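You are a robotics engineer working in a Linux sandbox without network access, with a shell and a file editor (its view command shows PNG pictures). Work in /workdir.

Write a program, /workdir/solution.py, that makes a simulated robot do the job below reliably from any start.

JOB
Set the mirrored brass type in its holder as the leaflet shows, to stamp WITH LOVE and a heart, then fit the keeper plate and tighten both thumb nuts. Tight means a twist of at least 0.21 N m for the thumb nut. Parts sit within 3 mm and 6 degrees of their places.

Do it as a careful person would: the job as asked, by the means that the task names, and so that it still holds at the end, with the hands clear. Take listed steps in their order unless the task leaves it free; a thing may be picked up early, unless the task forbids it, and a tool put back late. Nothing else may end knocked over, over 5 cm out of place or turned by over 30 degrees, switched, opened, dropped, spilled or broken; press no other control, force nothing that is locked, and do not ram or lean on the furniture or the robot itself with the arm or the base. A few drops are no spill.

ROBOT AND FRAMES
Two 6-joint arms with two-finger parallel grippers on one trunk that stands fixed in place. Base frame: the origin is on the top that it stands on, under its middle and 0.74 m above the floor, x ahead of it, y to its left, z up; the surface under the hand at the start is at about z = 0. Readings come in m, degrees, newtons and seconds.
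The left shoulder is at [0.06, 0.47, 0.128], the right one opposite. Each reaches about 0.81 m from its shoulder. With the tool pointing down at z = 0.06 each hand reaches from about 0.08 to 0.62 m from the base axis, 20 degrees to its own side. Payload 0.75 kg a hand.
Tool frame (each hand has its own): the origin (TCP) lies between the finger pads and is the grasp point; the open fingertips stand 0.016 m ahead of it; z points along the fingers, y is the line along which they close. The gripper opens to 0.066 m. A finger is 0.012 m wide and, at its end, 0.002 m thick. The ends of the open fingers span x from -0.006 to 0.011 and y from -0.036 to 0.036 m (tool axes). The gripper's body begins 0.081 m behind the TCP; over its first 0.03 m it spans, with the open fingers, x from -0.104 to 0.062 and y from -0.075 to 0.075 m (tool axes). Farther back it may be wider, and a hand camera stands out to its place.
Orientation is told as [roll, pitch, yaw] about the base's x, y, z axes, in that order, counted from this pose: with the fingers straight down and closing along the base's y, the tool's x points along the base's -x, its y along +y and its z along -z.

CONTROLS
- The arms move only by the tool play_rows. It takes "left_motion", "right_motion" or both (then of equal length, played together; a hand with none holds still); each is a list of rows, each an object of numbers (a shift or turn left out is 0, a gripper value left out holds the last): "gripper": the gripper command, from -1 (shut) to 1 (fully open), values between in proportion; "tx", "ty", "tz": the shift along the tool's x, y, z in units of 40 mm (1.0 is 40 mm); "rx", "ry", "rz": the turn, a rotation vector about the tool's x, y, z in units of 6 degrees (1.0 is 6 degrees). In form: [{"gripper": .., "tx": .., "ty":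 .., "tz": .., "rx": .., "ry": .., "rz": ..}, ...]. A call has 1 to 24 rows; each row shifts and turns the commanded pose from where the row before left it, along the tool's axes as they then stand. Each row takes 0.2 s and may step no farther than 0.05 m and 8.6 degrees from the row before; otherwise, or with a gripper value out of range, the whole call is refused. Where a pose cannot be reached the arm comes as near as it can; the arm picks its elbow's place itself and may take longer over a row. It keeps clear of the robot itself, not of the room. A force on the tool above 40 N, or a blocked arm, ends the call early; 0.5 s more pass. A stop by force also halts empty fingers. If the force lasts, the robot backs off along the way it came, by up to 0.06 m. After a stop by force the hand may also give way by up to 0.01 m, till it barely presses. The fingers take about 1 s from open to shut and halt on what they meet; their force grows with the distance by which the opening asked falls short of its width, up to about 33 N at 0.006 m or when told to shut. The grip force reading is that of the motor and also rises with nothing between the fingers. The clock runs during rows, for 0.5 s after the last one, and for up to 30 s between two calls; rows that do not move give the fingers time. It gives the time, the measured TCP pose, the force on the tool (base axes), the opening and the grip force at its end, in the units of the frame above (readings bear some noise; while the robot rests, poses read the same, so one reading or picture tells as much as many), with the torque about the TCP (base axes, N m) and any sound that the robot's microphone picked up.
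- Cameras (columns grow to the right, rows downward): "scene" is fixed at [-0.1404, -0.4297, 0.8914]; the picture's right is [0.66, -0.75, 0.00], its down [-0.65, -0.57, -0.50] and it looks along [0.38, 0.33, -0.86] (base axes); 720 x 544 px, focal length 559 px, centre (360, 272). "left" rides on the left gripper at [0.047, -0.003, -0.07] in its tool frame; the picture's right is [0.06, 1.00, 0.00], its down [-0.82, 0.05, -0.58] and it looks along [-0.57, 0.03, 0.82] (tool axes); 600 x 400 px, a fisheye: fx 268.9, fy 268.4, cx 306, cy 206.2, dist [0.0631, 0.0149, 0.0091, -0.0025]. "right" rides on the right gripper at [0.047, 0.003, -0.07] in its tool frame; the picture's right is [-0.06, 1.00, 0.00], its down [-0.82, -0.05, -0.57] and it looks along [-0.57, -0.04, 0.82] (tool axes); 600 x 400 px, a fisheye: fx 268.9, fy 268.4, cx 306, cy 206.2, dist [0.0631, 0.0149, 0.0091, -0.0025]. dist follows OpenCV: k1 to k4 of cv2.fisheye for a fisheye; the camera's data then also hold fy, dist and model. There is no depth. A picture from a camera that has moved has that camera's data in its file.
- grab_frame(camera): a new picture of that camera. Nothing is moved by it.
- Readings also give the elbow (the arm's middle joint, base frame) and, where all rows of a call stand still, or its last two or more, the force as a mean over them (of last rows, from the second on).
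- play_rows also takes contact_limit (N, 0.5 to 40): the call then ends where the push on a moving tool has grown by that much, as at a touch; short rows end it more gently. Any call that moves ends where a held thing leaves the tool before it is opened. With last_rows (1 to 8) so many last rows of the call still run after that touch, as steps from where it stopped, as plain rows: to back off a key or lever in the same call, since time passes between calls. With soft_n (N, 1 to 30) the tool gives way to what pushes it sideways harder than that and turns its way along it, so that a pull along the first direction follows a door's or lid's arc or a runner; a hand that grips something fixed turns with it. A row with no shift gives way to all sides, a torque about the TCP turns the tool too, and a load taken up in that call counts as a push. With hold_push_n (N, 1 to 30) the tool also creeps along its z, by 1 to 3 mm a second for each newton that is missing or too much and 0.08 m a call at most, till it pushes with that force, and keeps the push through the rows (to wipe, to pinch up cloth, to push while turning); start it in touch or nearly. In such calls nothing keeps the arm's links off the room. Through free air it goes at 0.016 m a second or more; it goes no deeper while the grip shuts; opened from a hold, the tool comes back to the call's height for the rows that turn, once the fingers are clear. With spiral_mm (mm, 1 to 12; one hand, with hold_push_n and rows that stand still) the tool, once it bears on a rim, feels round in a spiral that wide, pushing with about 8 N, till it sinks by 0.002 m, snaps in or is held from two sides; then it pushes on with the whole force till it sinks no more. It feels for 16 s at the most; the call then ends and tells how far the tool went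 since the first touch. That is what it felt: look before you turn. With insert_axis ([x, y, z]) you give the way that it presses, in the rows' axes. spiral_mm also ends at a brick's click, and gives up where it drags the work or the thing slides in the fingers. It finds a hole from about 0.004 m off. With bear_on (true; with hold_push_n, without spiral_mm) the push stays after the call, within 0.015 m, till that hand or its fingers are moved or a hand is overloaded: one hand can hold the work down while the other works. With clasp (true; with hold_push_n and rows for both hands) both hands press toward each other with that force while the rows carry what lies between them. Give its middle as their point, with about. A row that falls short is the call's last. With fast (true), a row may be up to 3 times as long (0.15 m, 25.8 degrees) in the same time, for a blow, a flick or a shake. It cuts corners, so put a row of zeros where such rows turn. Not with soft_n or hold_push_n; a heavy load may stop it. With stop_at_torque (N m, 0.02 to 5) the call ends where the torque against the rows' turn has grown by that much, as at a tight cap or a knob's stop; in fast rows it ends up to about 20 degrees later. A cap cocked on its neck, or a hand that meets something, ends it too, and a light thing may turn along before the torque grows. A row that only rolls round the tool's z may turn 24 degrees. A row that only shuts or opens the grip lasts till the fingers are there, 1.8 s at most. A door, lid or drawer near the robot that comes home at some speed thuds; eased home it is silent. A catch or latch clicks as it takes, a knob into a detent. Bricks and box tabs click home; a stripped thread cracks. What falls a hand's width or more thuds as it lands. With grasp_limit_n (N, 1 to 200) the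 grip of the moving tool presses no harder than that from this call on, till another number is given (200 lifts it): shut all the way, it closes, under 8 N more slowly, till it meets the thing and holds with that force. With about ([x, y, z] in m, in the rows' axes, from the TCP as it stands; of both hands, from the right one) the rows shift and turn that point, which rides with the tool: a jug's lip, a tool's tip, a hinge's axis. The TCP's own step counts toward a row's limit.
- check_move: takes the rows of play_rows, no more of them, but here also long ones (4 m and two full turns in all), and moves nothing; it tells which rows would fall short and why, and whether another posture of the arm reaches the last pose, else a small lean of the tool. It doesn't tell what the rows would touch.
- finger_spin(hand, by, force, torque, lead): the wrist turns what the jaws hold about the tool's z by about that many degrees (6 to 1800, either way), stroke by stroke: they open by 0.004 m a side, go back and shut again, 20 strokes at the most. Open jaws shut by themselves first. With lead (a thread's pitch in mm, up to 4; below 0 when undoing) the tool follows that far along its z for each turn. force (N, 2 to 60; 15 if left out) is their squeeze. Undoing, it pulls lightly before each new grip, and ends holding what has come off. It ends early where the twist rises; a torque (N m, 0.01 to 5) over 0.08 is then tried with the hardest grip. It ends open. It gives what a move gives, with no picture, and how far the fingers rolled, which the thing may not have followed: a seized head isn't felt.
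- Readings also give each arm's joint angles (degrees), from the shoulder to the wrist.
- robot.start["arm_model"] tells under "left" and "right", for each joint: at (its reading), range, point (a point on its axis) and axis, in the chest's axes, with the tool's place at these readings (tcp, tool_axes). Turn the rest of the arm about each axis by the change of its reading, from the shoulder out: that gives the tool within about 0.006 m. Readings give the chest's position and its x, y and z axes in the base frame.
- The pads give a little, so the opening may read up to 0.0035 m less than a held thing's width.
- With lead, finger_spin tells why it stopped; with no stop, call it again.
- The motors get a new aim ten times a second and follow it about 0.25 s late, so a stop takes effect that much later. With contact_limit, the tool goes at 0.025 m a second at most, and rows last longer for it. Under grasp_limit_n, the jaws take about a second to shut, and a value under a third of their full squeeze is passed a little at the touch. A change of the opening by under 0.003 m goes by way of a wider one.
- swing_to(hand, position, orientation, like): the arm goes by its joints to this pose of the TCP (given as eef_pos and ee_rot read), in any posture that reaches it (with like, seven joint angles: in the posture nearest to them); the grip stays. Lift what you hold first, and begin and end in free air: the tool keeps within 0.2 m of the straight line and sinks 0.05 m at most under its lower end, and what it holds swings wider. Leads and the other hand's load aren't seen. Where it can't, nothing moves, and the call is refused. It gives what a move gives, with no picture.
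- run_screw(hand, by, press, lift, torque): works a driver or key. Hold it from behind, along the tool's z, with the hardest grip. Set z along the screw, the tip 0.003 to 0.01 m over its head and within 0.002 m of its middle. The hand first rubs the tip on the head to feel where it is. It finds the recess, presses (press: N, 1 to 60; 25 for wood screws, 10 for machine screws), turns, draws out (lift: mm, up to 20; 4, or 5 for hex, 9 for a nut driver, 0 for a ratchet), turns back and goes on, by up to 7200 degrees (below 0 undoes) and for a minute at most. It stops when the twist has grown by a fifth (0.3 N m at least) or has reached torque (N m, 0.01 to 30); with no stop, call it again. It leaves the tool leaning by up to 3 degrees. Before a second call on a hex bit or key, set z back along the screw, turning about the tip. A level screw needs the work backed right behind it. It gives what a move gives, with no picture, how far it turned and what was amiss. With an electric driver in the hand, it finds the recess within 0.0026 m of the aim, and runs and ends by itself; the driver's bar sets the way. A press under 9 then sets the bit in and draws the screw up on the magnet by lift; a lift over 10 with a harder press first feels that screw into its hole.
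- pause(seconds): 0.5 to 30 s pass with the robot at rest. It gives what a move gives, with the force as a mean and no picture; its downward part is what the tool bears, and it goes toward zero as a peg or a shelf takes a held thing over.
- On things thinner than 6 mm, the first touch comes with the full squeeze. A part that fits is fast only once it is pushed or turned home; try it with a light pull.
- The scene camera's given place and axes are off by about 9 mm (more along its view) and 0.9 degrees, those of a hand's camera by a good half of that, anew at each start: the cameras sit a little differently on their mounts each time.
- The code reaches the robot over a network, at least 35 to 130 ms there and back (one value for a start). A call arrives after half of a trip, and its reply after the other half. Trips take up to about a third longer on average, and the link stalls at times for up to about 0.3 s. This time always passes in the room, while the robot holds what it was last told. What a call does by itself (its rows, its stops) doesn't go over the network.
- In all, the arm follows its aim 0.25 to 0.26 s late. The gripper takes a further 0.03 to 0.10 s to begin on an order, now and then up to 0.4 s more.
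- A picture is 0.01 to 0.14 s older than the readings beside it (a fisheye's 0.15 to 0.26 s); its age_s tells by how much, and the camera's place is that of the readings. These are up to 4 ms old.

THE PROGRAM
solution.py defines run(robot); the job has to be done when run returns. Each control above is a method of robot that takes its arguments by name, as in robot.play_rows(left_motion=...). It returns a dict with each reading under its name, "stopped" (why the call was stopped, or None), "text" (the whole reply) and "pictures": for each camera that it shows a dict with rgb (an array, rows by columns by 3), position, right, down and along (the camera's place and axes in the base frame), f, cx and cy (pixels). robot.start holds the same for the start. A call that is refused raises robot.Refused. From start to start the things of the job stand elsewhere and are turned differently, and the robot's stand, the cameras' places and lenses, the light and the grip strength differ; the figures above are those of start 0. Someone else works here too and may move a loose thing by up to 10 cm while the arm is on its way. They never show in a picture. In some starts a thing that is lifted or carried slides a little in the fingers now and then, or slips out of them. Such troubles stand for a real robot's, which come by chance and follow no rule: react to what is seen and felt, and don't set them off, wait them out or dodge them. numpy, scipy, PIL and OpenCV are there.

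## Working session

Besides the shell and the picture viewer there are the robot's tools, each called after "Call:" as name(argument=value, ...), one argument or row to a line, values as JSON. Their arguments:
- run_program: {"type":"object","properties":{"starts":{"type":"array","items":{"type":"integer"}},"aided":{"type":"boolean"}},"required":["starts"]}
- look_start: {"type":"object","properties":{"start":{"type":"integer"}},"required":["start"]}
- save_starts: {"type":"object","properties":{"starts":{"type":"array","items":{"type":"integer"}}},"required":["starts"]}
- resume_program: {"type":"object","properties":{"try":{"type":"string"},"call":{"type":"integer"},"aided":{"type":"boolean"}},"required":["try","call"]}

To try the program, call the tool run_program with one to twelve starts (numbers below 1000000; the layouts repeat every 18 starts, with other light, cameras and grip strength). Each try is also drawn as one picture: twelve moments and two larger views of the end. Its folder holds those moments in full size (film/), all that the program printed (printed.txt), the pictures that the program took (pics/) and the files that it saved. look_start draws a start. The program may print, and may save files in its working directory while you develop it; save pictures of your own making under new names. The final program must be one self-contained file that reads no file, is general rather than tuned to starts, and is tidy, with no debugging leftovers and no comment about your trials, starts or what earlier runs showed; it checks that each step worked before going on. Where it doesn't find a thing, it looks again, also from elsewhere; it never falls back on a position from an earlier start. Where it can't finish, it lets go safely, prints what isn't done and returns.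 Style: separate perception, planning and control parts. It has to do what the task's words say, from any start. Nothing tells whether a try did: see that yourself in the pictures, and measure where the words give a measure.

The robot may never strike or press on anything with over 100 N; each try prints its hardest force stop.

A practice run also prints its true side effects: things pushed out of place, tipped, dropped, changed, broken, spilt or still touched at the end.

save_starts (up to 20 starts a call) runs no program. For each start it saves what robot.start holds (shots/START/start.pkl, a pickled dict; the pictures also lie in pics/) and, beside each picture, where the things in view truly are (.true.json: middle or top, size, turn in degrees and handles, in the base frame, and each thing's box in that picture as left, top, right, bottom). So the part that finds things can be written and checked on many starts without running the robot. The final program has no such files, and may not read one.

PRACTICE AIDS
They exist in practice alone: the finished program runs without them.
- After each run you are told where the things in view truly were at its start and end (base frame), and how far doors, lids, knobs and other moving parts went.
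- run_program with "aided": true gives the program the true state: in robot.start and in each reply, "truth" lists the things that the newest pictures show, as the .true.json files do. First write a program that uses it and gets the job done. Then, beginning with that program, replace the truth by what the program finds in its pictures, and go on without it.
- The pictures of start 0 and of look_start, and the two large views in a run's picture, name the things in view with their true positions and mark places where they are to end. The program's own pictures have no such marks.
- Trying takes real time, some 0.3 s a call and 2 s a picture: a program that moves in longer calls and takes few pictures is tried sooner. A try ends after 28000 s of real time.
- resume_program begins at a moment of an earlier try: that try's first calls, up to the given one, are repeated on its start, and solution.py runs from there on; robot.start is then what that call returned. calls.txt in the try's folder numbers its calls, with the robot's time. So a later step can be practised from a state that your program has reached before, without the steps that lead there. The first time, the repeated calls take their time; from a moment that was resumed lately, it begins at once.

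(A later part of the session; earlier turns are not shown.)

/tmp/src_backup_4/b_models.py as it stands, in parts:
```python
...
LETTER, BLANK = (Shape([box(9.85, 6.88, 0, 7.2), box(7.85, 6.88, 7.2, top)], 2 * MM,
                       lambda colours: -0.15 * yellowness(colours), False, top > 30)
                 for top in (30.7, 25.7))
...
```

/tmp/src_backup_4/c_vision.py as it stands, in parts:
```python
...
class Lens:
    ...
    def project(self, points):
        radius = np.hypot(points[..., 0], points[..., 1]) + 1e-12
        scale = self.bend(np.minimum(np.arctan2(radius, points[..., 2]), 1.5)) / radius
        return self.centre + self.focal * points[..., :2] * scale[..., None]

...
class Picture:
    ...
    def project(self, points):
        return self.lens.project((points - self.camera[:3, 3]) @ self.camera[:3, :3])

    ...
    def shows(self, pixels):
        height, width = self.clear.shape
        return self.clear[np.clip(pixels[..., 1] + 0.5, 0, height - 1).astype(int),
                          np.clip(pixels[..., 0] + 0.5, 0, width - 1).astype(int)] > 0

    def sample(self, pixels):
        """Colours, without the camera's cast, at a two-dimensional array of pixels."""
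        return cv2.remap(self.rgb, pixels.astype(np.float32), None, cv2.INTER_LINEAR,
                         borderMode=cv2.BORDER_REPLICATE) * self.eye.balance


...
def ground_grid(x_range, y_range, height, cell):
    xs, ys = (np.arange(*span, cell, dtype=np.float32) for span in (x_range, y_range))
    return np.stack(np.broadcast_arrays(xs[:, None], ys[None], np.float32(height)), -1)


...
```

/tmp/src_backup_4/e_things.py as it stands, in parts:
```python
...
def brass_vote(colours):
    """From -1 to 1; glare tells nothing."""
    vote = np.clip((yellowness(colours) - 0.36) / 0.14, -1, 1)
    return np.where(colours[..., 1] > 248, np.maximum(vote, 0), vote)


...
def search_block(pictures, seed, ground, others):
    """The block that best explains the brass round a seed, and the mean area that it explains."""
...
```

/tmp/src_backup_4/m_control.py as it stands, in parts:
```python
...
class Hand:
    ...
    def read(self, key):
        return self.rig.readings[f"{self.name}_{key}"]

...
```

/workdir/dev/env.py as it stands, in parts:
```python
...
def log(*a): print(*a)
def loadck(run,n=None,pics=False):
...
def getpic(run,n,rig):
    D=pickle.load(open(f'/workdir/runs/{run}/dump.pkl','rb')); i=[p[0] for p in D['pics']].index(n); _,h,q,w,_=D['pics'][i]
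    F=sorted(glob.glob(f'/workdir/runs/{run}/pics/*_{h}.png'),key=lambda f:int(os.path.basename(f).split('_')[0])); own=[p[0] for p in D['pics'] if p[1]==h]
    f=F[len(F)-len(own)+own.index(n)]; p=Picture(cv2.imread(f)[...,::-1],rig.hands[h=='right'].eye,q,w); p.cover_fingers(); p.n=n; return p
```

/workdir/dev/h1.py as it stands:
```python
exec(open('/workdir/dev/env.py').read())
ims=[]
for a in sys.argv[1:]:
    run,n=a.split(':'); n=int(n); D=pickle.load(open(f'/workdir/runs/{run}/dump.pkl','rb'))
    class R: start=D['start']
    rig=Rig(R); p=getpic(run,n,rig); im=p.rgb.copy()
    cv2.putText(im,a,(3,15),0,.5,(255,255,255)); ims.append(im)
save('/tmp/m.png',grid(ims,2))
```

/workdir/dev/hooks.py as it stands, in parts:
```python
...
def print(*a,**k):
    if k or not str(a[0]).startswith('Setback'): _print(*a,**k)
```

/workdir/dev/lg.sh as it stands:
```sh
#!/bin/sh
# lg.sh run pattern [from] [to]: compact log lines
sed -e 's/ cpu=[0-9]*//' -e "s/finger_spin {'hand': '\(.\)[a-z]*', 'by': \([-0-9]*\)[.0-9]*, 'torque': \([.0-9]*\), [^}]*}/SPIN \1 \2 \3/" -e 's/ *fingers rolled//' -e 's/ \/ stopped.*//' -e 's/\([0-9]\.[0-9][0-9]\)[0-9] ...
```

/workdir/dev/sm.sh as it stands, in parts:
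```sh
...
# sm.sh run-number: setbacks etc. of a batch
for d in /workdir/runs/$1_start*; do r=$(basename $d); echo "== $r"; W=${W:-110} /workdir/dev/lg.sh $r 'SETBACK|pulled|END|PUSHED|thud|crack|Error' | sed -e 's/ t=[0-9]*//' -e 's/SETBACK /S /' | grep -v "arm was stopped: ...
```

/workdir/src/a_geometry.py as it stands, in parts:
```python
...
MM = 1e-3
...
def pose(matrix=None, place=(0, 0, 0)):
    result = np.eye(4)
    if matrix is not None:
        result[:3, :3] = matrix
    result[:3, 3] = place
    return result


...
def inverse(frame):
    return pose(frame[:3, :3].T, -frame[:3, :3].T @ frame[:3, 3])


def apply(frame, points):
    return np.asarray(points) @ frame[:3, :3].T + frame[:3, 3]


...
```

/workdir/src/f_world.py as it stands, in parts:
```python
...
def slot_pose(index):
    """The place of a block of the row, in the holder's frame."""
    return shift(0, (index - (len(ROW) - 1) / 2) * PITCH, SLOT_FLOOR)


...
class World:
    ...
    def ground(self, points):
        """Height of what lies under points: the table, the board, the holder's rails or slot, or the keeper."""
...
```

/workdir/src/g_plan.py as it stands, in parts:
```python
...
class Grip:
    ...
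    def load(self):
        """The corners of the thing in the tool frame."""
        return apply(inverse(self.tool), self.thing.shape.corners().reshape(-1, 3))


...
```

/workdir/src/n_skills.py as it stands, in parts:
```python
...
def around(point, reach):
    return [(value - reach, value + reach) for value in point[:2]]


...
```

Call:
run_program(
  starts=[2,3,7,8,9,11,13,15,16,17],
  aided=true,
)

```text
start 2: the program ran to its end; ended at 882 s after 513 calls; force stops 0; side effects: none; picture: runs/033_start2/film.png
truly, at the start (base frame, m): steel type holder middle [0.204, 0.052, 0.027], turned -90.0 degrees; letter w type block middle [0.094, 0.346, 0.017], turned -170.0 degrees; letter i type block middle [0.123, -0.264, 0.007], turned -173.0 degrees; letter t type block middle [0.368, -0.129, 0.025], turned -109.0 degrees; letter h type block middle [0.129, 0.05, 0.007], turned 26.0 degrees; blank type block middle [0.262, 0.345, 0.021], turned 152.0 degrees; letter l type block middle [0.143, -0.195, 0.017], turned -97.0 degrees; letter o type block middle [0.117, 0.108, 0.017], turned 36.0 degrees; letter v type block middle [0.248, -0.28, 0.007], turned -69.0 degrees; letter e type block middle [0.203, -0.248, 0.025], turned -134.0 degrees; heart type block middle [0.154, 0.229, 0.025], turned 0.0 degrees; black keeper plate middle [0.292, 0.052, 0.023], turned -90.0 degrees; thumb nut middle [0.329, 0.358, 0.015], turned -118.0 degrees; thumb nut middle [0.384, -0.054, 0.015], turned -55.0 degrees; letter s type block middle [0.301, 0.252, 0.025], turned -90.0 degrees; type board middle [0.272, 0.052, 0.01], turned -90.0 degrees
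truly, at the end (base frame, m): steel type holder middle [0.204, 0.052, 0.027], turned -90.0 degrees; letter w type block middle [0.205, -0.013, 0.039], turned -91.0 degrees; letter i type block middle [0.205, 0.001, 0.039], turned -91.0 degrees; letter t type block middle [0.205, 0.016, 0.039], turned -90.0 degrees; letter h type block middle [0.204, 0.03, 0.039], turned -90.0 degrees; blank type block middle [0.205, 0.044, 0.035], turned 90.0 degrees; letter l type block middle [0.204, 0.058, 0.039], turned -90.0 degrees; letter o type block middle [0.204, 0.072, 0.039], turned 90.0 degrees; letter v type block middle [0.204, 0.086, 0.039], turned -89.0 degrees; letter e type block middle [0.204, 0.1, 0.039], turned -89.0 degrees; heart type block middle [0.203, 0.117, 0.039], turned -89.0 degrees; black keeper plate middle [0.296, 0.053, 0.023], turned -89.0 degrees; thumb nut middle [0.329, 0.357, 0.015], turned -118.0 degrees; thumb nut middle [0.384, -0.054, 0.015], turned -55.0 degrees; letter a type block middle [0.191, 0.281, 0.025], turned -90.0 degrees; letter n type block middle [0.246, 0.252, 0.025], turned -90.0 degrees
END []

start 3: the program ran to its end; ended at 896 s after 518 calls; force stops 0; side effects: none; picture: runs/033_start3/film.png
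truly, at the start (base frame, m): steel type holder middle [0.202, 0.01, 0.027], turned -90.0 degrees; letter w type block middle [0.351, -0.019, 0.025], turned 17.0 degrees; letter i type block middle [0.114, -0.021, 0.017], turned 14.0 degrees; letter t type block middle [0.377, -0.2, 0.025], turned 20.0 degrees; letter h type block middle [0.317, -0.191, 0.025], turned 115.0 degrees; blank type block middle [0.094, 0.198, 0.013], turned 97.0 degrees; letter l type block middle [0.289, -0.34, 0.007], turned 116.0 degrees; letter o type block middle [0.392, 0.351, 0.017], turned 115.0 degrees; letter v type block middle [0.377, -0.253, 0.025], turned -66.0 degrees; letter e type block middle [0.347, -0.088, 0.025], turned 140.0 degrees; heart type block middle [0.112, 0.276, 0.007], turned -155.0 degrees; black keeper plate middle [0.29, 0.01, 0.023], turned -90.0 degrees; thumb nut middle [0.397, 0.051, 0.011], turned 172.0 degrees; thumb nut middle [0.369, 0.135, 0.015], turned -73.0 degrees; type board middle [0.27, 0.01, 0.01], turned -90.0 degrees; letter s type block middle [0.3, 0.21, 0.025], turned -90.0 degrees
truly, at the end (base frame, m): steel type holder middle [0.202, 0.01, 0.027], turned -90.0 degrees; letter w type block middle [0.202, -0.055, 0.039], turned -90.0 degrees; letter i type block middle [0.202, -0.041, 0.039], turned 90.0 degrees; letter t type block middle [0.202, -0.026, 0.039], turned -90.0 degrees; letter h type block middle [0.202, -0.012, 0.039], turned -89.0 degrees; blank type block middle [0.202, 0.003, 0.035], turned -90.0 degrees; letter l type block middle [0.202, 0.017, 0.039], turned -90.0 degrees; letter o type block middle [0.202, 0.031, 0.039], turned 90.0 degrees; letter v type block middle [0.202, 0.045, 0.039], turned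 -90.0 degrees; letter e type block middle [0.202, 0.059, 0.039], turned -90.0 degrees; heart type block middle [0.202, 0.075, 0.039], turned -91.0 degrees; black keeper plate middle [0.29, 0.01, 0.023], turned -90.0 degrees; thumb nut middle [0.397, 0.052, 0.011], turned 172.0 degrees; thumb nut middle [0.369, 0.135, 0.015], turned -73.0 degrees; letter a type block middle [0.19, 0.24, 0.025], turned -90.0 degrees; letter n type block middle [0.245, 0.21, 0.025], turned -90.0 degrees
END []

start 7: the program ran to its end; ended at 913 s after 566 calls; force stops 0; side effects: none; picture: runs/033_start7/film.png
truly, at the start (base frame, m): steel type holder middle [0.252, 0.06, 0.027], turned -90.0 degrees; letter w type block middle [0.434, 0.112, 0.025], turned -28.0 degrees; letter i type block middle [0.08, -0.07, 0.017], turned -120.0 degrees; letter t type block middle [0.303, -0.288, 0.017], turned -97.0 degrees; letter h type block middle [0.388, -0.288, 0.009], turned 8.0 degrees; blank type block middle [0.224, 0.395, 0.013], turned -35.0 degrees; letter l type block middle [0.247, -0.28, 0.017], turned 21.0 degrees; letter o type block middle [0.288, 0.405, 0.017], turned 58.0 degrees; letter v type block middle [0.334, -0.22, 0.025], turned -70.0 degrees; letter e type block middle [0.4, -0.137, 0.025], turned 164.0 degrees; heart type block middle [0.117, 0.262, 0.017], turned -54.0 degrees; black keeper plate middle [0.34, 0.06, 0.023], turned -90.0 degrees; thumb nut middle [0.4, -0.004, 0.015], turned 124.0 degrees; thumb nut middle [0.157, -0.269, 0.007], turned 8.0 degrees; type board middle [0.32, 0.06, 0.01], turned -90.0 degrees; letter n type block middle [0.295, 0.26, 0.025], turned -90.0 degrees
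truly, at the end (base frame, m): steel type holder middle [0.252, 0.06, 0.027], turned -90.0 degrees; letter w type block middle [0.252, -0.006, 0.039], turned -90.0 degrees; letter i type block middle [0.252, 0.008, 0.039], turned -90.0 degrees; letter t type block middle [0.252, 0.022, 0.039], turned -90.0 degrees; letter h type block middle [0.252, 0.037, 0.039], turned -90.0 degrees; blank type block middle [0.252, 0.051, 0.035], turned -90.0 degrees; letter l type block middle [0.253, 0.067, 0.039], turned -90.0 degrees; letter o type block middle [0.252, 0.082, 0.039], turned -90.0 degrees; letter v type block middle [0.252, 0.096, 0.039], turned -90.0 degrees; letter e type block middle [0.252, 0.11, 0.039], turned -90.0 degrees; heart type block middle [0.252, 0.125, 0.039], turned -90.0 degrees; black keeper plate middle [0.34, 0.06, 0.023], turned -90.0 degrees; thumb nut middle [0.4, -0.004, 0.015], turned 124.0 degrees; thumb nut middle [0.157, -0.269, 0.007], turned 8.0 degrees; letter a type block middle [0.24, 0.29, 0.025], turned -90.0 degrees; letter n type block middle [0.295, 0.26, 0.025], turned -90.0 degrees
END []

start 8: the program ran to its end; ended at 980 s after 655 calls; force stops 0; side effects: none; picture: runs/033_start8/film.png
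truly, at the start (base frame, m): steel type holder middle [0.252, 0.06, 0.027], turned -90.0 degrees; letter w type block middle [0.419, 0.278, 0.025], turned 28.0 degrees; letter i type block middle [0.419, -0.246, 0.025], turned 57.0 degrees; letter t type block middle [0.284, -0.134, 0.025], turned -26.0 degrees; letter h type block middle [0.25, -0.228, 0.025], turned 98.0 degrees; blank type block middle [0.144, 0.14, 0.013], turned 158.0 degrees; letter l type block middle [0.396, 0.081, 0.025], turned -132.0 degrees; letter o type block middle [0.432, 0.093, 0.025], turned -162.0 degrees; letter v type block middle [0.345, -0.248, 0.025], turned 144.0 degrees; letter e type block middle [0.151, 0.023, 0.017], turned 32.0 degrees; heart type block middle [0.377, 0.288, 0.025], turned -98.0 degrees; black keeper plate middle [0.34, 0.06, 0.023], turned -90.0 degrees; thumb nut middle [0.431, 0.03, 0.015], turned -44.0 degrees; thumb nut middle [0.445, -0.116, 0.012], turned -63.0 degrees; letter n type block middle [0.295, 0.26, 0.025], turned -90.0 degrees; letter s type block middle [0.35, 0.26, 0.025], turned -90.0 degrees
truly, at the end (base frame, m): steel type holder middle [0.252, 0.06, 0.027], turned -90.0 degrees; letter w type block middle [0.252, -0.004, 0.039], turned -90.0 degrees; letter i type block middle [0.252, 0.01, 0.039], turned 90.0 degrees; letter t type block middle [0.252, 0.024, 0.039], turned -89.0 degrees; letter h type block middle [0.252, 0.039, 0.039], turned -90.0 degrees; blank type block middle [0.252, 0.053, 0.035], turned 90.0 degrees; letter l type block middle [0.252, 0.068, 0.039], turned -89.0 degrees; letter o type block middle [0.252, 0.082, 0.039], turned 90.0 degrees; letter v type block middle [0.164, 0.091, 0.017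], turned -89.0 degrees; letter e type block middle [0.151, 0.023, 0.017], turned 32.0 degrees; heart type block middle [0.377, 0.288, 0.025], turned -98.0 degrees; black keeper plate middle [0.34, 0.06, 0.023], turned -90.0 degrees; thumb nut middle [0.431, 0.03, 0.015], turned -44.0 degrees; thumb nut middle [0.445, -0.116, 0.012], turned -62.0 degrees; letter a type block middle [0.24, 0.29, 0.025], turned -90.0 degrees; letter n type block middle [0.295, 0.26, 0.025], turned -90.0 degrees
END ['O', 'V', 'E', 'heart']

start 9: the program ran to its end; ended at 1012 s after 610 calls; force stops 0; side effects: none; picture: runs/033_start9/film.png
truly, at the start (base frame, m): steel type holder middle [0.202, 0.06, 0.027], turned -90.0 degrees; letter w type block middle [0.384, 0.115, 0.025], turned -97.0 degrees; letter i type block middle [0.388, 0.068, 0.025], turned -83.0 degrees; letter t type block middle [0.232, -0.189, 0.025], turned 159.0 degrees; letter h type block middle [0.424, 0.045, 0.009], turned 105.0 degrees; blank type block middle [0.335, 0.049, 0.021], turned -86.0 degrees; letter l type block middle [0.117, -0.196, 0.009], turned 89.0 degrees; letter o type block middle [0.209, 0.419, 0.017], turned 63.0 degrees; letter v type block middle [0.207, -0.288, 0.017], turned -77.0 degrees; letter e type block middle [0.116, 0.054, 0.017], turned 89.0 degrees; heart type block middle [0.367, 0.399, 0.017], turned 68.0 degrees; black keeper plate middle [0.29, 0.06, 0.023], turned -90.0 degrees; thumb nut middle [0.075, 0.247, 0.007], turned 102.0 degrees; thumb nut middle [0.356, -0.025, 0.015], turned 113.0 degrees; letter s type block middle [0.3, 0.26, 0.025], turned -90.0 degrees; letter n type block middle [0.245, 0.26, 0.025], turned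 -90.0 degrees
truly, at the end (base frame, m): steel type holder middle [0.202, 0.06, 0.027], turned -90.0 degrees; letter w type block middle [0.202, -0.004, 0.039], turned -90.0 degrees; letter i type block middle [0.202, 0.01, 0.039], turned -90.0 degrees; letter t type block middle [0.202, 0.024, 0.039], turned -90.0 degrees; letter h type block middle [0.202, 0.039, 0.039], turned -90.0 degrees; blank type block middle [0.202, 0.054, 0.035], turned -90.0 degrees; letter l type block middle [0.202, 0.068, 0.039], turned -90.0 degrees; letter o type block middle [0.202, 0.082, 0.039], turned -90.0 degrees; letter v type block middle [0.202, 0.096, 0.039], turned -90.0 degrees; letter e type block middle [0.202, 0.11, 0.039], turned -89.0 degrees; heart type block middle [0.202, 0.125, 0.039], turned -89.0 degrees; black keeper plate middle [0.294, 0.06, 0.023], turned -92.0 degrees; thumb nut middle [0.075, 0.247, 0.007], turned 102.0 degrees; thumb nut middle [0.356, -0.025, 0.015], turned 113.0 degrees; letter a type block middle [0.19, 0.29, 0.025], turned -90.0 degrees; letter n type block middle [0.245, 0.26, 0.025], turned -90.0 degrees
END []

start 11: the program ran to its end; ended at 957 s after 581 calls; force stops 0; side effects: none; picture: runs/033_start11/film.png
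truly, at the start (base frame, m): steel type holder middle [0.252, 0.06, 0.027], turned -90.0 degrees; letter w type block middle [0.307, 0.358, 0.025], turned 48.0 degrees; letter i type block middle [0.158, -0.022, 0.009], turned -85.0 degrees; letter t type block middle [0.169, -0.294, 0.017], turned -22.0 degrees; letter h type block middle [0.426, -0.132, 0.025], turned 121.0 degrees; blank type block middle [0.292, 0.217, 0.021], turned 180.0 degrees; letter l type block middle [0.315, -0.258, 0.017], turned -86.0 degrees; letter o type block middle [0.412, 0.127, 0.025], turned 69.0 degrees; letter v type block middle [0.148, -0.123, 0.017], turned -137.0 degrees; letter e type block middle [0.291, -0.114, 0.025], turned -74.0 degrees; heart type block middle [0.349, 0.211, 0.025], turned 171.0 degrees; black keeper plate middle [0.34, 0.06, 0.023], turned -90.0 degrees; thumb nut middle [0.186, 0.438, 0.007], turned 67.0 degrees; thumb nut middle [0.331, -0.321, 0.007], turned 62.0 degrees; type board middle [0.32, 0.06, 0.01], turned -90.0 degrees; letter s type block middle [0.35, 0.26, 0.025], turned -90.0 degrees
truly, at the end (base frame, m): steel type holder middle [0.252, 0.06, 0.027], turned -90.0 degrees; letter w type block middle [0.252, -0.005, 0.039], turned -90.0 degrees; letter i type block middle [0.252, 0.009, 0.039], turned 90.0 degrees; letter t type block middle [0.252, 0.023, 0.039], turned -90.0 degrees; letter h type block middle [0.252, 0.037, 0.039], turned 90.0 degrees; blank type block middle [0.252, 0.051, 0.035], turned -90.0 degrees; letter l type block middle [0.252, 0.065, 0.039], turned -90.0 degrees; letter o type block middle [0.252, 0.081, 0.039], turned 90.0 degrees; letter v type block middle [0.253, 0.095, 0.039], turned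 -90.0 degrees; letter e type block middle [0.252, 0.11, 0.039], turned -89.0 degrees; heart type block middle [0.252, 0.124, 0.039], turned -89.0 degrees; black keeper plate middle [0.34, 0.06, 0.023], turned -90.0 degrees; thumb nut middle [0.331, -0.321, 0.007], turned 62.0 degrees; letter a type block middle [0.24, 0.29, 0.025], turned -90.0 degrees; letter n type block middle [0.295, 0.26, 0.025], turned -90.0 degrees; letter s type block middle [0.35, 0.26, 0.025], turned -90.0 degrees
END []

start 13: the program ran to its end; ended at 729 s after 441 calls; force stops 0; side effects: none; picture: runs/033_start13/film.png
truly, at the start (base frame, m): steel type holder middle [0.252, 0.06, 0.027], turned -90.0 degrees; letter w type block middle [0.465, 0.297, 0.007], turned -126.0 degrees; letter i type block middle [0.165, -0.089, 0.007], turned 10.0 degrees; letter t type block middle [0.207, -0.241, 0.025], turned -17.0 degrees; letter h type block middle [0.406, -0.146, 0.025], turned -53.0 degrees; blank type block middle [0.181, 0.253, 0.013], turned 165.0 degrees; letter l type block middle [0.177, -0.277, 0.017], turned -118.0 degrees; letter o type block middle [0.429, 0.4, 0.017], turned 52.0 degrees; letter v type block middle [0.362, -0.241, 0.025], turned 106.0 degrees; letter e type block middle [0.424, 0.059, 0.025], turned 113.0 degrees; heart type block middle [0.438, 0.144, 0.025], turned -133.0 degrees; black keeper plate middle [0.34, 0.06, 0.023], turned -90.0 degrees; thumb nut middle [0.266, 0.422, 0.007], turned 24.0 degrees; thumb nut middle [0.282, -0.289, 0.007], turned 31.0 degrees; type board middle [0.32, 0.06, 0.01], turned -90.0 degrees; letter s type block middle [0.35, 0.26, 0.025], turned -90.0 degrees
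truly, at the end (base frame, m): steel type holder middle [0.252, 0.06, 0.027], turned -90.0 degrees; letter w type block middle [0.252, -0.005, 0.039], turned -90.0 degrees; letter i type block middle [0.252, 0.009, 0.039], turned 90.0 degrees; letter t type block middle [0.252, 0.025, 0.039], turned -89.0 degrees; letter h type block middle [0.252, 0.04, 0.039], turned -90.0 degrees; blank type block middle [0.252, 0.054, 0.035], turned 90.0 degrees; letter l type block middle [0.252, 0.068, 0.039], turned -90.0 degrees; letter o type block middle [0.252, 0.082, 0.039], turned -90.0 degrees; letter v type block middle [0.252, 0.096, 0.039], turned -90.0 degrees; letter e type block middle [0.252, 0.11, 0.039], turned -89.0 degrees; heart type block middle [0.252, 0.125, 0.039], turned -89.0 degrees; black keeper plate middle [0.34, 0.06, 0.023], turned -90.0 degrees; thumb nut middle [0.266, 0.422, 0.007], turned 24.0 degrees; thumb nut middle [0.282, -0.289, 0.007], turned 31.0 degrees; letter a type block middle [0.24, 0.29, 0.025], turned -90.0 degrees; letter n type block middle [0.295, 0.26, 0.025], turned -90.0 degrees
END []

start 15: the program ran to its end; ended at 1017 s after 629 calls; force stops 0; side effects: none; picture: runs/033_start15/film.png
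truly, at the start (base frame, m): steel type holder middle [0.162, -0.099, 0.019], turned 88.0 degrees; letter w type block middle [0.234, 0.233, 0.025], turned -115.0 degrees; letter i type block middle [0.27, -0.093, 0.025], turned -63.0 degrees; letter t type block middle [0.465, -0.175, 0.007], turned -174.0 degrees; letter h type block middle [0.347, -0.329, 0.015], turned 13.0 degrees; blank type block middle [0.47, 0.056, 0.007], turned 31.0 degrees; letter l type block middle [0.426, -0.122, 0.025], turned 134.0 degrees; letter o type block middle [0.467, -0.02, 0.007], turned 139.0 degrees; letter v type block middle [0.258, -0.134, 0.025], turned 30.0 degrees; letter e type block middle [0.396, -0.002, 0.025], turned -154.0 degrees; heart type block middle [0.334, 0.312, 0.017], turned -167.0 degrees; black keeper plate middle [0.343, -0.039, 0.023], turned -90.0 degrees; thumb nut middle [0.417, 0.197, 0.015], turned -171.0 degrees; thumb nut middle [0.255, -0.031, 0.015], turned -134.0 degrees; letter s type block middle [0.352, 0.161, 0.025], turned -89.0 degrees; letter n type block middle [0.297, 0.16, 0.025], turned -89.0 degrees
truly, at the end (base frame, m): steel type holder middle [0.162, -0.099, 0.019], turned 88.0 degrees; letter w type block middle [0.16, -0.164, 0.031], turned -92.0 degrees; letter i type block middle [0.16, -0.15, 0.031], turned -90.0 degrees; letter t type block middle [0.161, -0.135, 0.031], turned -92.0 degrees; letter h type block middle [0.161, -0.121, 0.031], turned 89.0 degrees; blank type block middle [0.162, -0.106, 0.027], turned 88.0 degrees; letter l type block middle [0.162, -0.092, 0.031], turned -92.0 degrees; letter o type block middle [0.163, -0.078, 0.031], turned 88.0 degrees; letter v type block middle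 [0.163, -0.064, 0.031], turned -92.0 degrees; letter e type block middle [0.164, -0.05, 0.031], turned -91.0 degrees; heart type block middle [0.164, -0.034, 0.031], turned -91.0 degrees; black keeper plate middle [0.343, -0.039, 0.023], turned -90.0 degrees; thumb nut middle [0.417, 0.197, 0.015], turned -171.0 degrees; thumb nut middle [0.255, -0.031, 0.015], turned -134.0 degrees; letter s type block middle [0.352, 0.161, 0.025], turned -89.0 degrees; type board middle [0.325, -0.039, 0.01], turned -89.0 degrees
END []

start 16: the program ran to its end; ended at 1033 s after 614 calls; force stops 0; side effects: none; picture: runs/033_start16/film.png
truly, at the start (base frame, m): steel type holder middle [0.202, 0.01, 0.027], turned -90.0 degrees; letter w type block middle [0.334, 0.17, 0.025], turned -123.0 degrees; letter i type block middle [0.419, 0.017, 0.007], turned -168.0 degrees; letter t type block middle [0.298, -0.359, 0.017], turned -68.0 degrees; letter h type block middle [0.374, -0.05, 0.025], turned 28.0 degrees; blank type block middle [0.338, 0.038, 0.021], turned -68.0 degrees; letter l type block middle [0.414, -0.221, 0.009], turned 85.0 degrees; letter o type block middle [0.093, 0.052, 0.017], turned 121.0 degrees; letter v type block middle [0.34, -0.27, 0.025], turned -56.0 degrees; letter e type block middle [0.161, -0.216, 0.025], turned -124.0 degrees; heart type block middle [0.108, 0.071, 0.007], turned -11.0 degrees; black keeper plate middle [0.29, 0.01, 0.023], turned -90.0 degrees; thumb nut middle [0.369, 0.33, 0.009], turned 106.0 degrees; thumb nut middle [0.011, -0.108, 0.007], turned 137.0 degrees; type board middle [0.27, 0.01, 0.01], turned -90.0 degrees; type leaflet middle [0.538, -0.036, 0.133], turned -93.0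 degrees
truly, at the end (base frame, m): steel type holder middle [0.202, 0.01, 0.027], turned -90.0 degrees; letter w type block middle [0.202, -0.055, 0.039], turned -89.0 degrees; letter i type block middle [0.202, -0.04, 0.039], turned -89.0 degrees; letter t type block middle [0.202, -0.026, 0.039], turned -90.0 degrees; letter h type block middle [0.202, -0.012, 0.039], turned 90.0 degrees; blank type block middle [0.202, 0.003, 0.035], turned -89.0 degrees; letter l type block middle [0.202, 0.017, 0.039], turned -90.0 degrees; letter o type block middle [0.202, 0.031, 0.039], turned -90.0 degrees; letter v type block middle [0.202, 0.045, 0.039], turned -90.0 degrees; letter e type block middle [0.202, 0.059, 0.039], turned -90.0 degrees; heart type block middle [0.202, 0.075, 0.039], turned -90.0 degrees; black keeper plate middle [0.29, 0.01, 0.023], turned -90.0 degrees; thumb nut middle [0.011, -0.108, 0.007], turned 137.0 degrees; letter a type block middle [0.19, 0.24, 0.025], turned -90.0 degrees; letter n type block middle [0.245, 0.21, 0.025], turned -90.0 degrees; letter s type block middle [0.3, 0.21, 0.025], turned -90.0 degrees
END []

start 17: the program ran to its end; ended at 1495 s after 788 calls; force stops 0; side effects: none; picture: runs/033_start17/film.png
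truly, at the start (base frame, m): steel type holder middle [0.132, 0.026, 0.025], turned -71.0 degrees; letter w type block middle [0.121, 0.342, 0.017], turned 14.0 degrees; letter i type block middle [0.306, -0.294, 0.017], turned -17.0 degrees; letter t type block middle [0.165, -0.176, 0.025], turned 41.0 degrees; letter h type block middle [0.249, -0.203, 0.025], turned -42.0 degrees; blank type block middle [0.341, 0.269, 0.021], turned 33.0 degrees; letter l type block middle [0.218, -0.244, 0.025], turned 45.0 degrees; letter o type block middle [0.362, 0.144, 0.025], turned -146.0 degrees; letter v type block middle [0.277, -0.249, 0.025], turned 95.0 degrees; letter e type block middle [0.116, -0.176, 0.017], turned -57.0 degrees; heart type block middle [0.075, 0.337, 0.017], turned 179.0 degrees; black keeper plate middle [0.29, 0.06, 0.023], turned -90.0 degrees; thumb nut middle [0.345, 0.377, 0.011], turned 110.0 degrees; thumb nut middle [0.346, -0.003, 0.015], turned 11.0 degrees; type board middle [0.27, 0.06, 0.01], turned -90.0 degrees; letter s type block middle [0.3, 0.26, 0.025], turned -90.0 degrees
truly, at the end (base frame, m): steel type holder middle [0.132, 0.026, 0.025], turned -71.0 degrees; letter w type block middle [0.152, -0.035, 0.039], turned -70.0 degrees; letter i type block middle [0.147, -0.021, 0.039], turned 110.0 degrees; letter t type block middle [0.142, -0.008, 0.038], turned -70.0 degrees; letter h type block middle [0.137, 0.006, 0.038], turned -70.0 degrees; blank type block middle [0.133, 0.019, 0.034], turned -70.0 degrees; letter l type block middle [0.128, 0.033, 0.037], turned -70.0 degrees; letter o type block middle [0.052, 0.001, 0.009], turned -1.0 degrees; letter v type block middle [0.277, -0.249, 0.025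], turned 95.0 degrees; letter e type block middle [0.116, -0.176, 0.017], turned -57.0 degrees; heart type block middle [0.075, 0.337, 0.017], turned 179.0 degrees; black keeper plate middle [0.29, 0.06, 0.023], turned -90.0 degrees; thumb nut middle [0.345, 0.377, 0.011], turned 111.0 degrees; thumb nut middle [0.346, -0.003, 0.015], turned 12.0 degrees; letter a type block middle [0.19, 0.29, 0.025], turned -90.0 degrees; letter n type block middle [0.245, 0.26, 0.025], turned -90.0 degrees
END ['O', 'V', 'E', 'heart']
```

```bash
cd /workdir; for s in 8 17; do echo "=== $s"; W=170 dev/lg.sh 033_start$s 'SCENARIO|DROPPED|TIPPED|SETBACK|POPPED|strays|stock|survey' | sed -e 's/ t=[0-9]*//' -e 's/W\[.*\(bl\[\)/..\1/' -e 's/w\[.*\(bl\[\)/..\1/' | grep -v "held thing" | awk '{k=$0; sub(/^\[[0-9]* *\]/,"",k); if(k!=p && k!=q) print; q=p; p=k}' | head -48; done
```

```text
=== 8
[101] SCENARIO 3 3
[121] TIPPED w[-1,-61,31]/0 i[-1,-47,31]/0 t[-1,-32,31]/0 h[0,1,21]/90
[127] SCENARIO 0 4
[133] DROPPED w[-1,-61,31]/0 i[-1,-47,31]/0 t[-1,-32,31]/0 h[0,1,21]/90
[133] SETBACK the blank has slipped out
[141] stock [('L', [398, 76, 23], 0), ('E', [153, 20, 15], 0), (None, [139, 58, 9], 96), (None, [254, 53, 29], 90)]
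[150] POPPED H
[150] strays [(None, [1, -3, 21], 90)]
[168] strays []
[212] SETBACK the block is not where it was
[220] stock [('E', [153, 20, 15], 0), (None, [166, 88, 9], 96)]
[225] strays []
[306] SCENARIO 1 7
[312] DROPPED ..bl[-2,-3,27]/0 l[-2,12,31]/0 o[-2,26,31]/0 v[-5,27,64]/0
[312] SETBACK the V has slipped out
[320] stock [('E', [153, 21, 15], 0)]
[329] POPPED O
[329] strays []
[391] survey [('heart', [381, 284, 23], 0), ('S', [354, 256, 23], 0), ('E', [153, 21, 15], 0), ('A', [244, 287, 23], 0), ('N', [299, 256, 23], 0), ('nut', [432, 25,
[466] survey [('heart', [381, 284, 23], 0), ('S', [354, 256, 23], 0), ('E', [153, 20, 15], 0), ('A', [244, 287, 23], 0), ('N', [299, 256, 23], 0), ('nut', [432, 25,
[560] survey [('heart', [381, 283, 23], 0), ('S', [354, 256, 23], 0), ('E', [153, 21, 15], 0), ('A', [244, 287, 23], 0), ('N', [299, 256, 23], 0), ('nut', [432, 25,
[654] survey [('heart', [381, 284, 23], 0), ('S', [353, 256, 23], 0), ('E', [153, 21, 15], 0), ('A', [244, 287, 23], 0), ('N', [298, 256, 23], 0), ('nut', [432, 25,
=== 17
[124] SCENARIO 1 3
[130] DROPPED w[3,-64,30]/5 i[3,-49,31]/5 t[4,-35,30]/5
[130] SETBACK the H has slipped out
[138] stock [(None, [99, -50, 9], 95)]
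[144] strays []
[231] SCENARIO 0 6
[237] DROPPED ..bl[3,-7,27]/5 l[3,8,31]/5
[237] SETBACK the O has slipped out
[245] stock [(None, [50, -1, 9], 95)]
[250] strays []
[250] SETBACK the block cannot be taken
[261] stock [(None, [51, -1, 9], 95)]
[267] strays []
[267] SETBACK the block cannot be taken
[277] stock [(None, [49, -1, 9], 95)]
[283] strays []
[283] SETBACK the block cannot be taken
[293] stock [(None, [49, 0, 9], 95)]
[299] strays []
[299] SETBACK the block cannot be taken
[310] stock [(None, [50, 0, 9], 95)]
[316] strays []
[316] SETBACK the block cannot be taken
[326] stock [(None, [50, 0, 9], 95)]
[332] strays []
[332] SETBACK the block cannot be taken
[343] stock [(None, [51, -1, 9], 95)]
[349] strays []
[349] SETBACK the block cannot be taken
[359] stock [(None, [50, 0, 9], 95)]
[365] strays []
[365] SETBACK the block cannot be taken
[375] stock [(None, [50, -1, 9], 95)]
[381] strays []
[381] SETBACK the block cannot be taken
[391] stock [(None, [49, 0, 9], 95)]
[397] strays []
[397] SETBACK the block cannot be taken
[407] stock [(None, [50, 0, 9], 95)]
[413] strays []
[413] SETBACK the block cannot be taken
[423] stock [(None, [50, 0, 9], 95)]
[429] strays []
[429] SETBACK the block cannot be taken
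[439] stock [(None, [50, 0, 9], 95)]
[445] strays []
[445] SETBACK the block cannot be taken
[456] stock [(None, [50, 0, 9], 95)]
```

```bash
cd /workdir; W=300 dev/lg.sh 033_start8 '.' 312 470 | sed -e 's/ t=[0-9]*//' | grep -v steer | cut -c1-330 | head -40; python3 dev/h1.py 033_start8:314 033_start8:318 033_start8:323 033_start8:329 033_start17:239 033_start17:241 2>&1 | tail -1; python3 - <<'E'
import pickle
for r,a,b in (('033_start8',312,335),('033_start17',237,252)):
    D=pickle.load(open(f'/workdir/runs/{r}/dump.pkl','rb')); print([p[0] for p in D['pics'] if a<p[0]<b])
E
```

```text
[312] DROPPED w[-2,-60,31]/0 i[-2,-46,31]/0 t[-2,-32,31]/0 h[-2,-17,31]/0 bl[-2,-3,27]/0 l[-2,12,31]/0 o[-2,26,31]/0 v[-5,27,64]/0
[312] SETBACK the V has slipped out
[320] stock [('E', [153, 21, 15], 0)]
[321] TRUTH w[-2,-60,31]/0 i[-2,-46,31]/0 t[-2,-32,31]/0 h[-2,-17,31]/0 bl[-2,-3,27]/0 l[-2,12,31]/0 o[-2,26,31]/0 v[-5,27,64]/0
[325] ANCHOR 0.91 [-0.18 0.29 -0.2 -0.13 -0.1 0.02]
[325] holder [-0.13 0.06 -0.35 0.06 0. 0.1 ] 0.91
[325] misses 0.7 0.5 0.4 -0.0 - 0.7 -
[325] holder [-0.26 -0.3 -0.19 -0.02 -0.01 -0.08] 0.86
[325] misses 1.0 0.8 0.6 0.3 - - -
[329] POPPED O
[329] strays []
[331] approach N True True [ 0.18 0.12 0.01 0.01 0.02 -0.08]
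[333] approach A False True [ 0.25 0.02 -0. -0.02 0.04 -0.41]
[337] read closely A 0.52
[339] approach E True True [-0.28 0. -0. -0.04 -0.02 0.33]
[341] approach S True True [ 0.48 -0.35 -0.02 -0.02 0.02 1.42]
[343] approach heart True True [0.25 0.13 0.01 0.02 0.02 0.78]
[391] bar 0.57 0.77
[391] bar 0.7 0.84
[391] survey [('heart', [381, 284, 23], 0), ('S', [354, 256, 23], 0), ('E', [153, 21, 15], 0), ('A', [244, 287, 23], 0), ('N', [299, 256, 23], 0), ('nut', [432, 25, 14], 0), ('nut', [447, -121, 14], 134), (None, [300, 121, 17], 95)]
[393] approach None False True [-0.04 -0.16 -0.22 -0.79 -0.01 -0.07]
[396] pick None left ease 0.80 open 24 lean 5 err [-0.22 0.28 -0.8 -0.18 -0.1 -0.13]
[397] width -0.8 32.9
[400] held True [-0.24 0.08 -0.42 0.06 2.93 0.19]
[402] put None [178.25 82.35 10.42] [-0.11 -0.24 -0.55 -0. 0.27 0.17]
[406] approach None False True [-0.04 0.29 0.24 0.08 -0. 0.01]
[408] pick None left ease 1.00 open 30 lean 45 err [ 1.45 1.21 -0.39 0.12 -0.09 0.08]
[409] width -1.0 32.4
[412] held True [ 0.3 -0.26 0.55 -0.79 -2.57 -0.13]
[414] put None [165. 90. 0.] [ 0.26 -1.61 0.91 -0.47 -0.07 -0.24]
[418] approach V True True [ 1.47 -1.5 0.01 0.01 -0. 0.11]
[466] bar 0.58 0.74
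[466] bar 0.69 0.82
[466] survey [('heart', [381, 284, 23], 0), ('S', [354, 256, 23], 0), ('E', [153, 20, 15], 0), ('A', [244, 287, 23], 0), ('N', [299, 256, 23], 0), ('nut', [432, 25, 14], 0), ('nut', [447, -121, 14], 134), ('V', [166, 88, 15], 0)]
[314, 316, 318, 320, 323, 325, 327, 329, 331, 333]
[239, 241, 243, 245, 248, 250]
```

```bash
cd /workdir; python3 dev/h1.py 033_start8:314 033_start8:318 033_start8:323 033_start8:329 033_start17:239 033_start17:243; grep -n "POST\|ARM_FOOT\|^PALM\|^FINGER" -A2 src/b_models.py | head -40
```

```text
208:FINGER_EDGES = np.array([[(-21.8, 5.6, -40), (-1.4, 0, 16)], [(-1.4, 0, 16), (8.4, 0, 16)],
209-                         [(8.4, 1.9, 16), (15.6, 17.5, -20)]]) * MM
210:FINGER_COVER = np.array([(-37, 9, -80), (-2.4, -1, 17), (9.5, -1, 17), (9.5, 3, 17), (18, 19, -18),
211-                         (21, 21, -27), (21, 45, -31), (14, 70, -65)]) * MM
212-
--
226:FINGER = finger_points()
227-# Balls (middle and radius) that hold the two cameras, the rail and the motor of the gripper.
228:PALM = np.array([(x, y, z, 12) for x, z in ((53, -72), (53, -95), (35, -72)) for y in (-10, 10)]
229-                + [(x, y, z, 15) for x, z in ((-92, -103), (-92, -125), (-65, -100)) for y in (-12, 12)]
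230-                + [(0, y, -98, 22) for y in (-60, -30, 0, 30, 60)]
--
232:POST_FOOT = [box(50, 28, 0, 50), box(28, 50, 0, 50), box(38, 38, 0, 100)]
233:POST, POST_LEAN = [box(26, 26, 0, 700)], pose(rot_y(-16 * DEG), (0, 0, 0.08))
234:ARM_FOOT = [box(102, 45, 0, 22), box(45, 102, 0, 22), box(78, 78, 0, 22), box(62, 62, 0, 150),
235-            box(60, 60, 0, 80, x=-140)]
```

View /tmp/m.png

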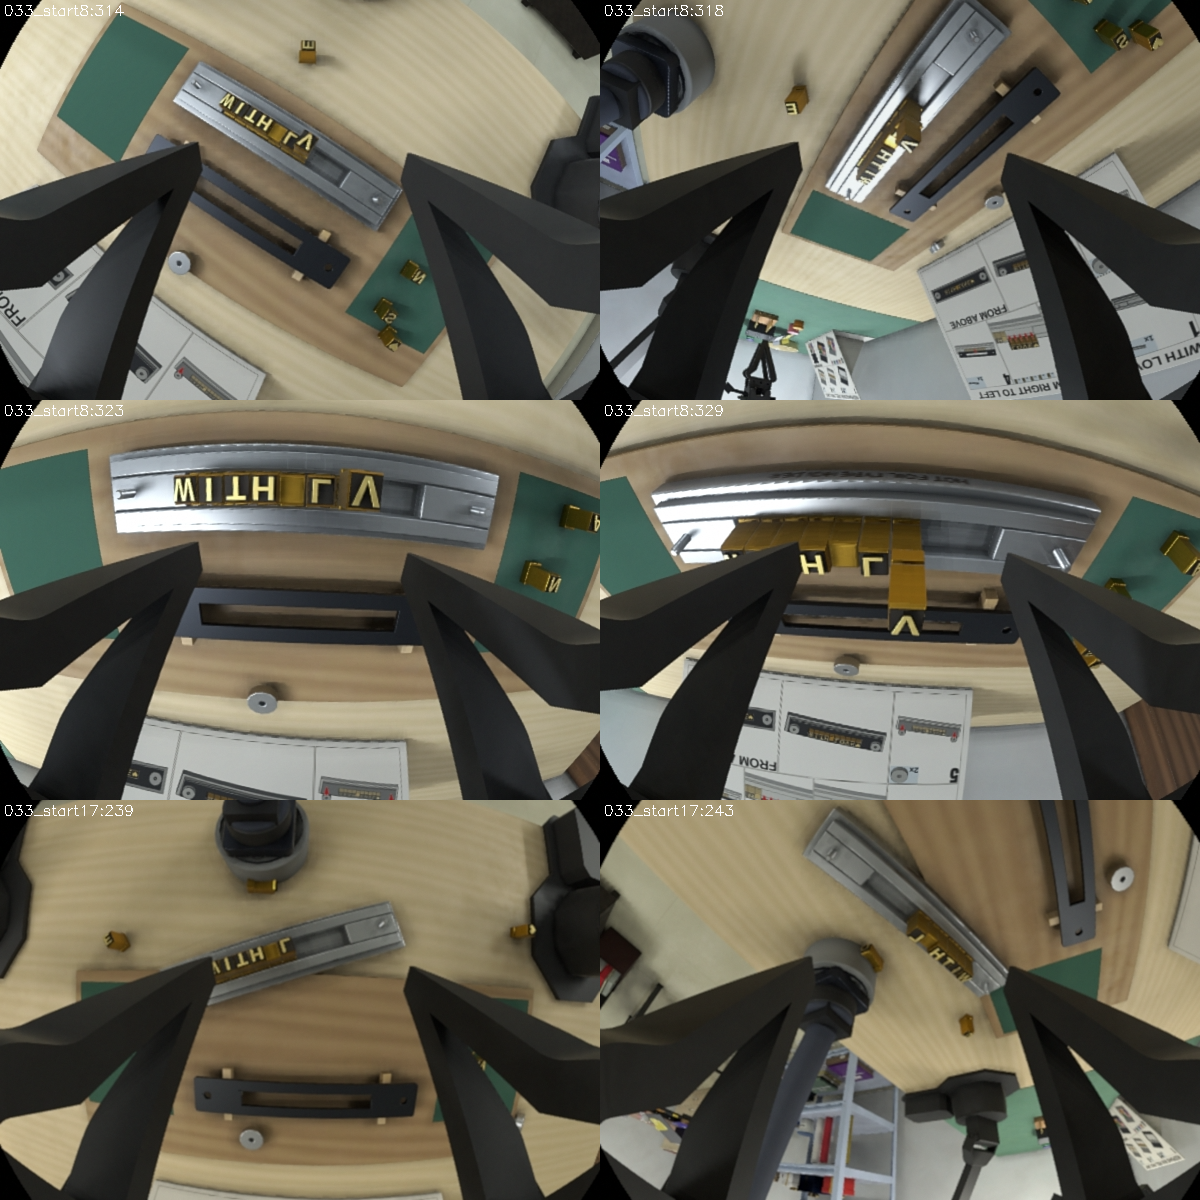

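```bash
cd /workdir; cat > /tmp/a.py <<'E'
exec(open('/workdir/dev/env.py').read())
import re
out=[]
for d in sorted(glob.glob('/workdir/runs/02[89]_*')+glob.glob('/workdir/runs/03[123]_*')):
    L=open(d+'/log.txt').read().split('\n'); last=None; scen=False
    for i,l in enumerate(L):
        m=re.match(r'\[(\d+) t=(\d+)',l)
        if not m: continue
        if '  width' in l: last=(int(m.group(1)),int(m.group(2))); scen=False
        if 'SCENARIO' in l: scen=True
        if 'SETBACK' in l and 'slipped out' in l and last and not scen: out.append((int(m.group(1))-last[0],int(m.group(2))-last[1]))
from collections import Counter
print(len(out),sorted(Counter(o[0] for o in out).items())); print(sorted(o[1] for o in out))
E
python3 /tmp/a.py; cat > /tmp/b.py <<'E'
exec(open('/workdir/dev/env.py').read())
run='033_start8'; rig,w=loadck(run,560); D=pickle.load(open(f'/workdir/runs/{run}/dump.pkl','rb')); ns=[p[0] for p in D['pics'] if 513<p[0]<=560]; print(ns,[b.name for b in w.row])
P=[getpic(run,n,rig) for n in ns]; c=apply(w.holder.pose@slot_pose(6),(0,0,.009))
b,a=search_block(P,c,w.ground,w.blocks+w.row); print(a,b.shape is LETTER,(inverse(w.holder.pose)@b.pose)[:3,3]/MM,b.standing)
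grid_=ground_grid(*around(c,.02),0,4*MM); grid_[...,2]=w.ground(grid_)+9*MM; v=0;k=0
for p in P:
    px=p.project(grid_); s=p.shows(px); v=v+(brass_vote(p.sample(px))>0)*s; k=k+s
print(v/(k+.2))
E
python3 /tmp/b.py
```

```text
48 [(1, 27), (2, 17), (3, 2), (5, 1), (6, 1)]
[2, 2, 2, 2, 2, 2, 2, 2, 2, 2, 2, 2, 2, 2, 2, 2, 2, 2, 2, 2, 3, 3, 3, 3, 3, 3, 3, 4, 5, 5, 5, 5, 5, 5, 5, 5, 5, 5, 5, 5, 5, 6, 6, 6, 7, 9, 11, 12]
[516, 518, 520, 522, 524, 526, 528, 530, 532, 534, 536, 539, 541, 543, 545, 547, 549, 551, 553, 555, 557, 559] ['W', 'I', 'T', 'H', 'blank', 'L']
21.519351959228516 True [-0.08 19.24 14.00] True
[[ 0.00  0.00  0.00  0.00  0.00  0.00  0.00  0.00  0.00  0.00  0.00]
 [ 0.00  0.00  0.00  0.00  0.00  0.00  0.00  0.00  0.00  0.00  0.00]
 [ 0.00  0.11  0.11  0.11  0.11  0.11  0.11  0.00  0.00  0.00  0.00]
 [ 0.11  0.22  0.33  0.22  0.43  0.43  0.43  0.22  0.11  0.00  0.00]
 [ 0.22  0.33  0.33  0.29  0.69  0.69  0.59  0.29  0.29  0.20  0.00]
 [ 0.49  0.39  0.39  0.29  0.49  0.59  0.49  0.69  0.39  0.20  0.10]
 [ 0.39  0.20  0.29  0.29  0.39  0.59  0.49  0.49  0.39  0.20  0.20]
 [ 0.39  0.29  0.29  0.10  0.20  0.29  0.29  0.29  0.29  0.20  0.10]
 [ 0.00  0.00  0.00  0.00  0.00  0.00  0.00  0.00  0.00  0.00  0.00]
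 [ 0.00  0.00  0.00  0.00  0.00  0.00  0.00  0.00  0.00  0.00  0.00]
 [ 0.00  0.00  0.00  0.00  0.00  0.00  0.00  0.00  0.00  0.00  0.00]]
```

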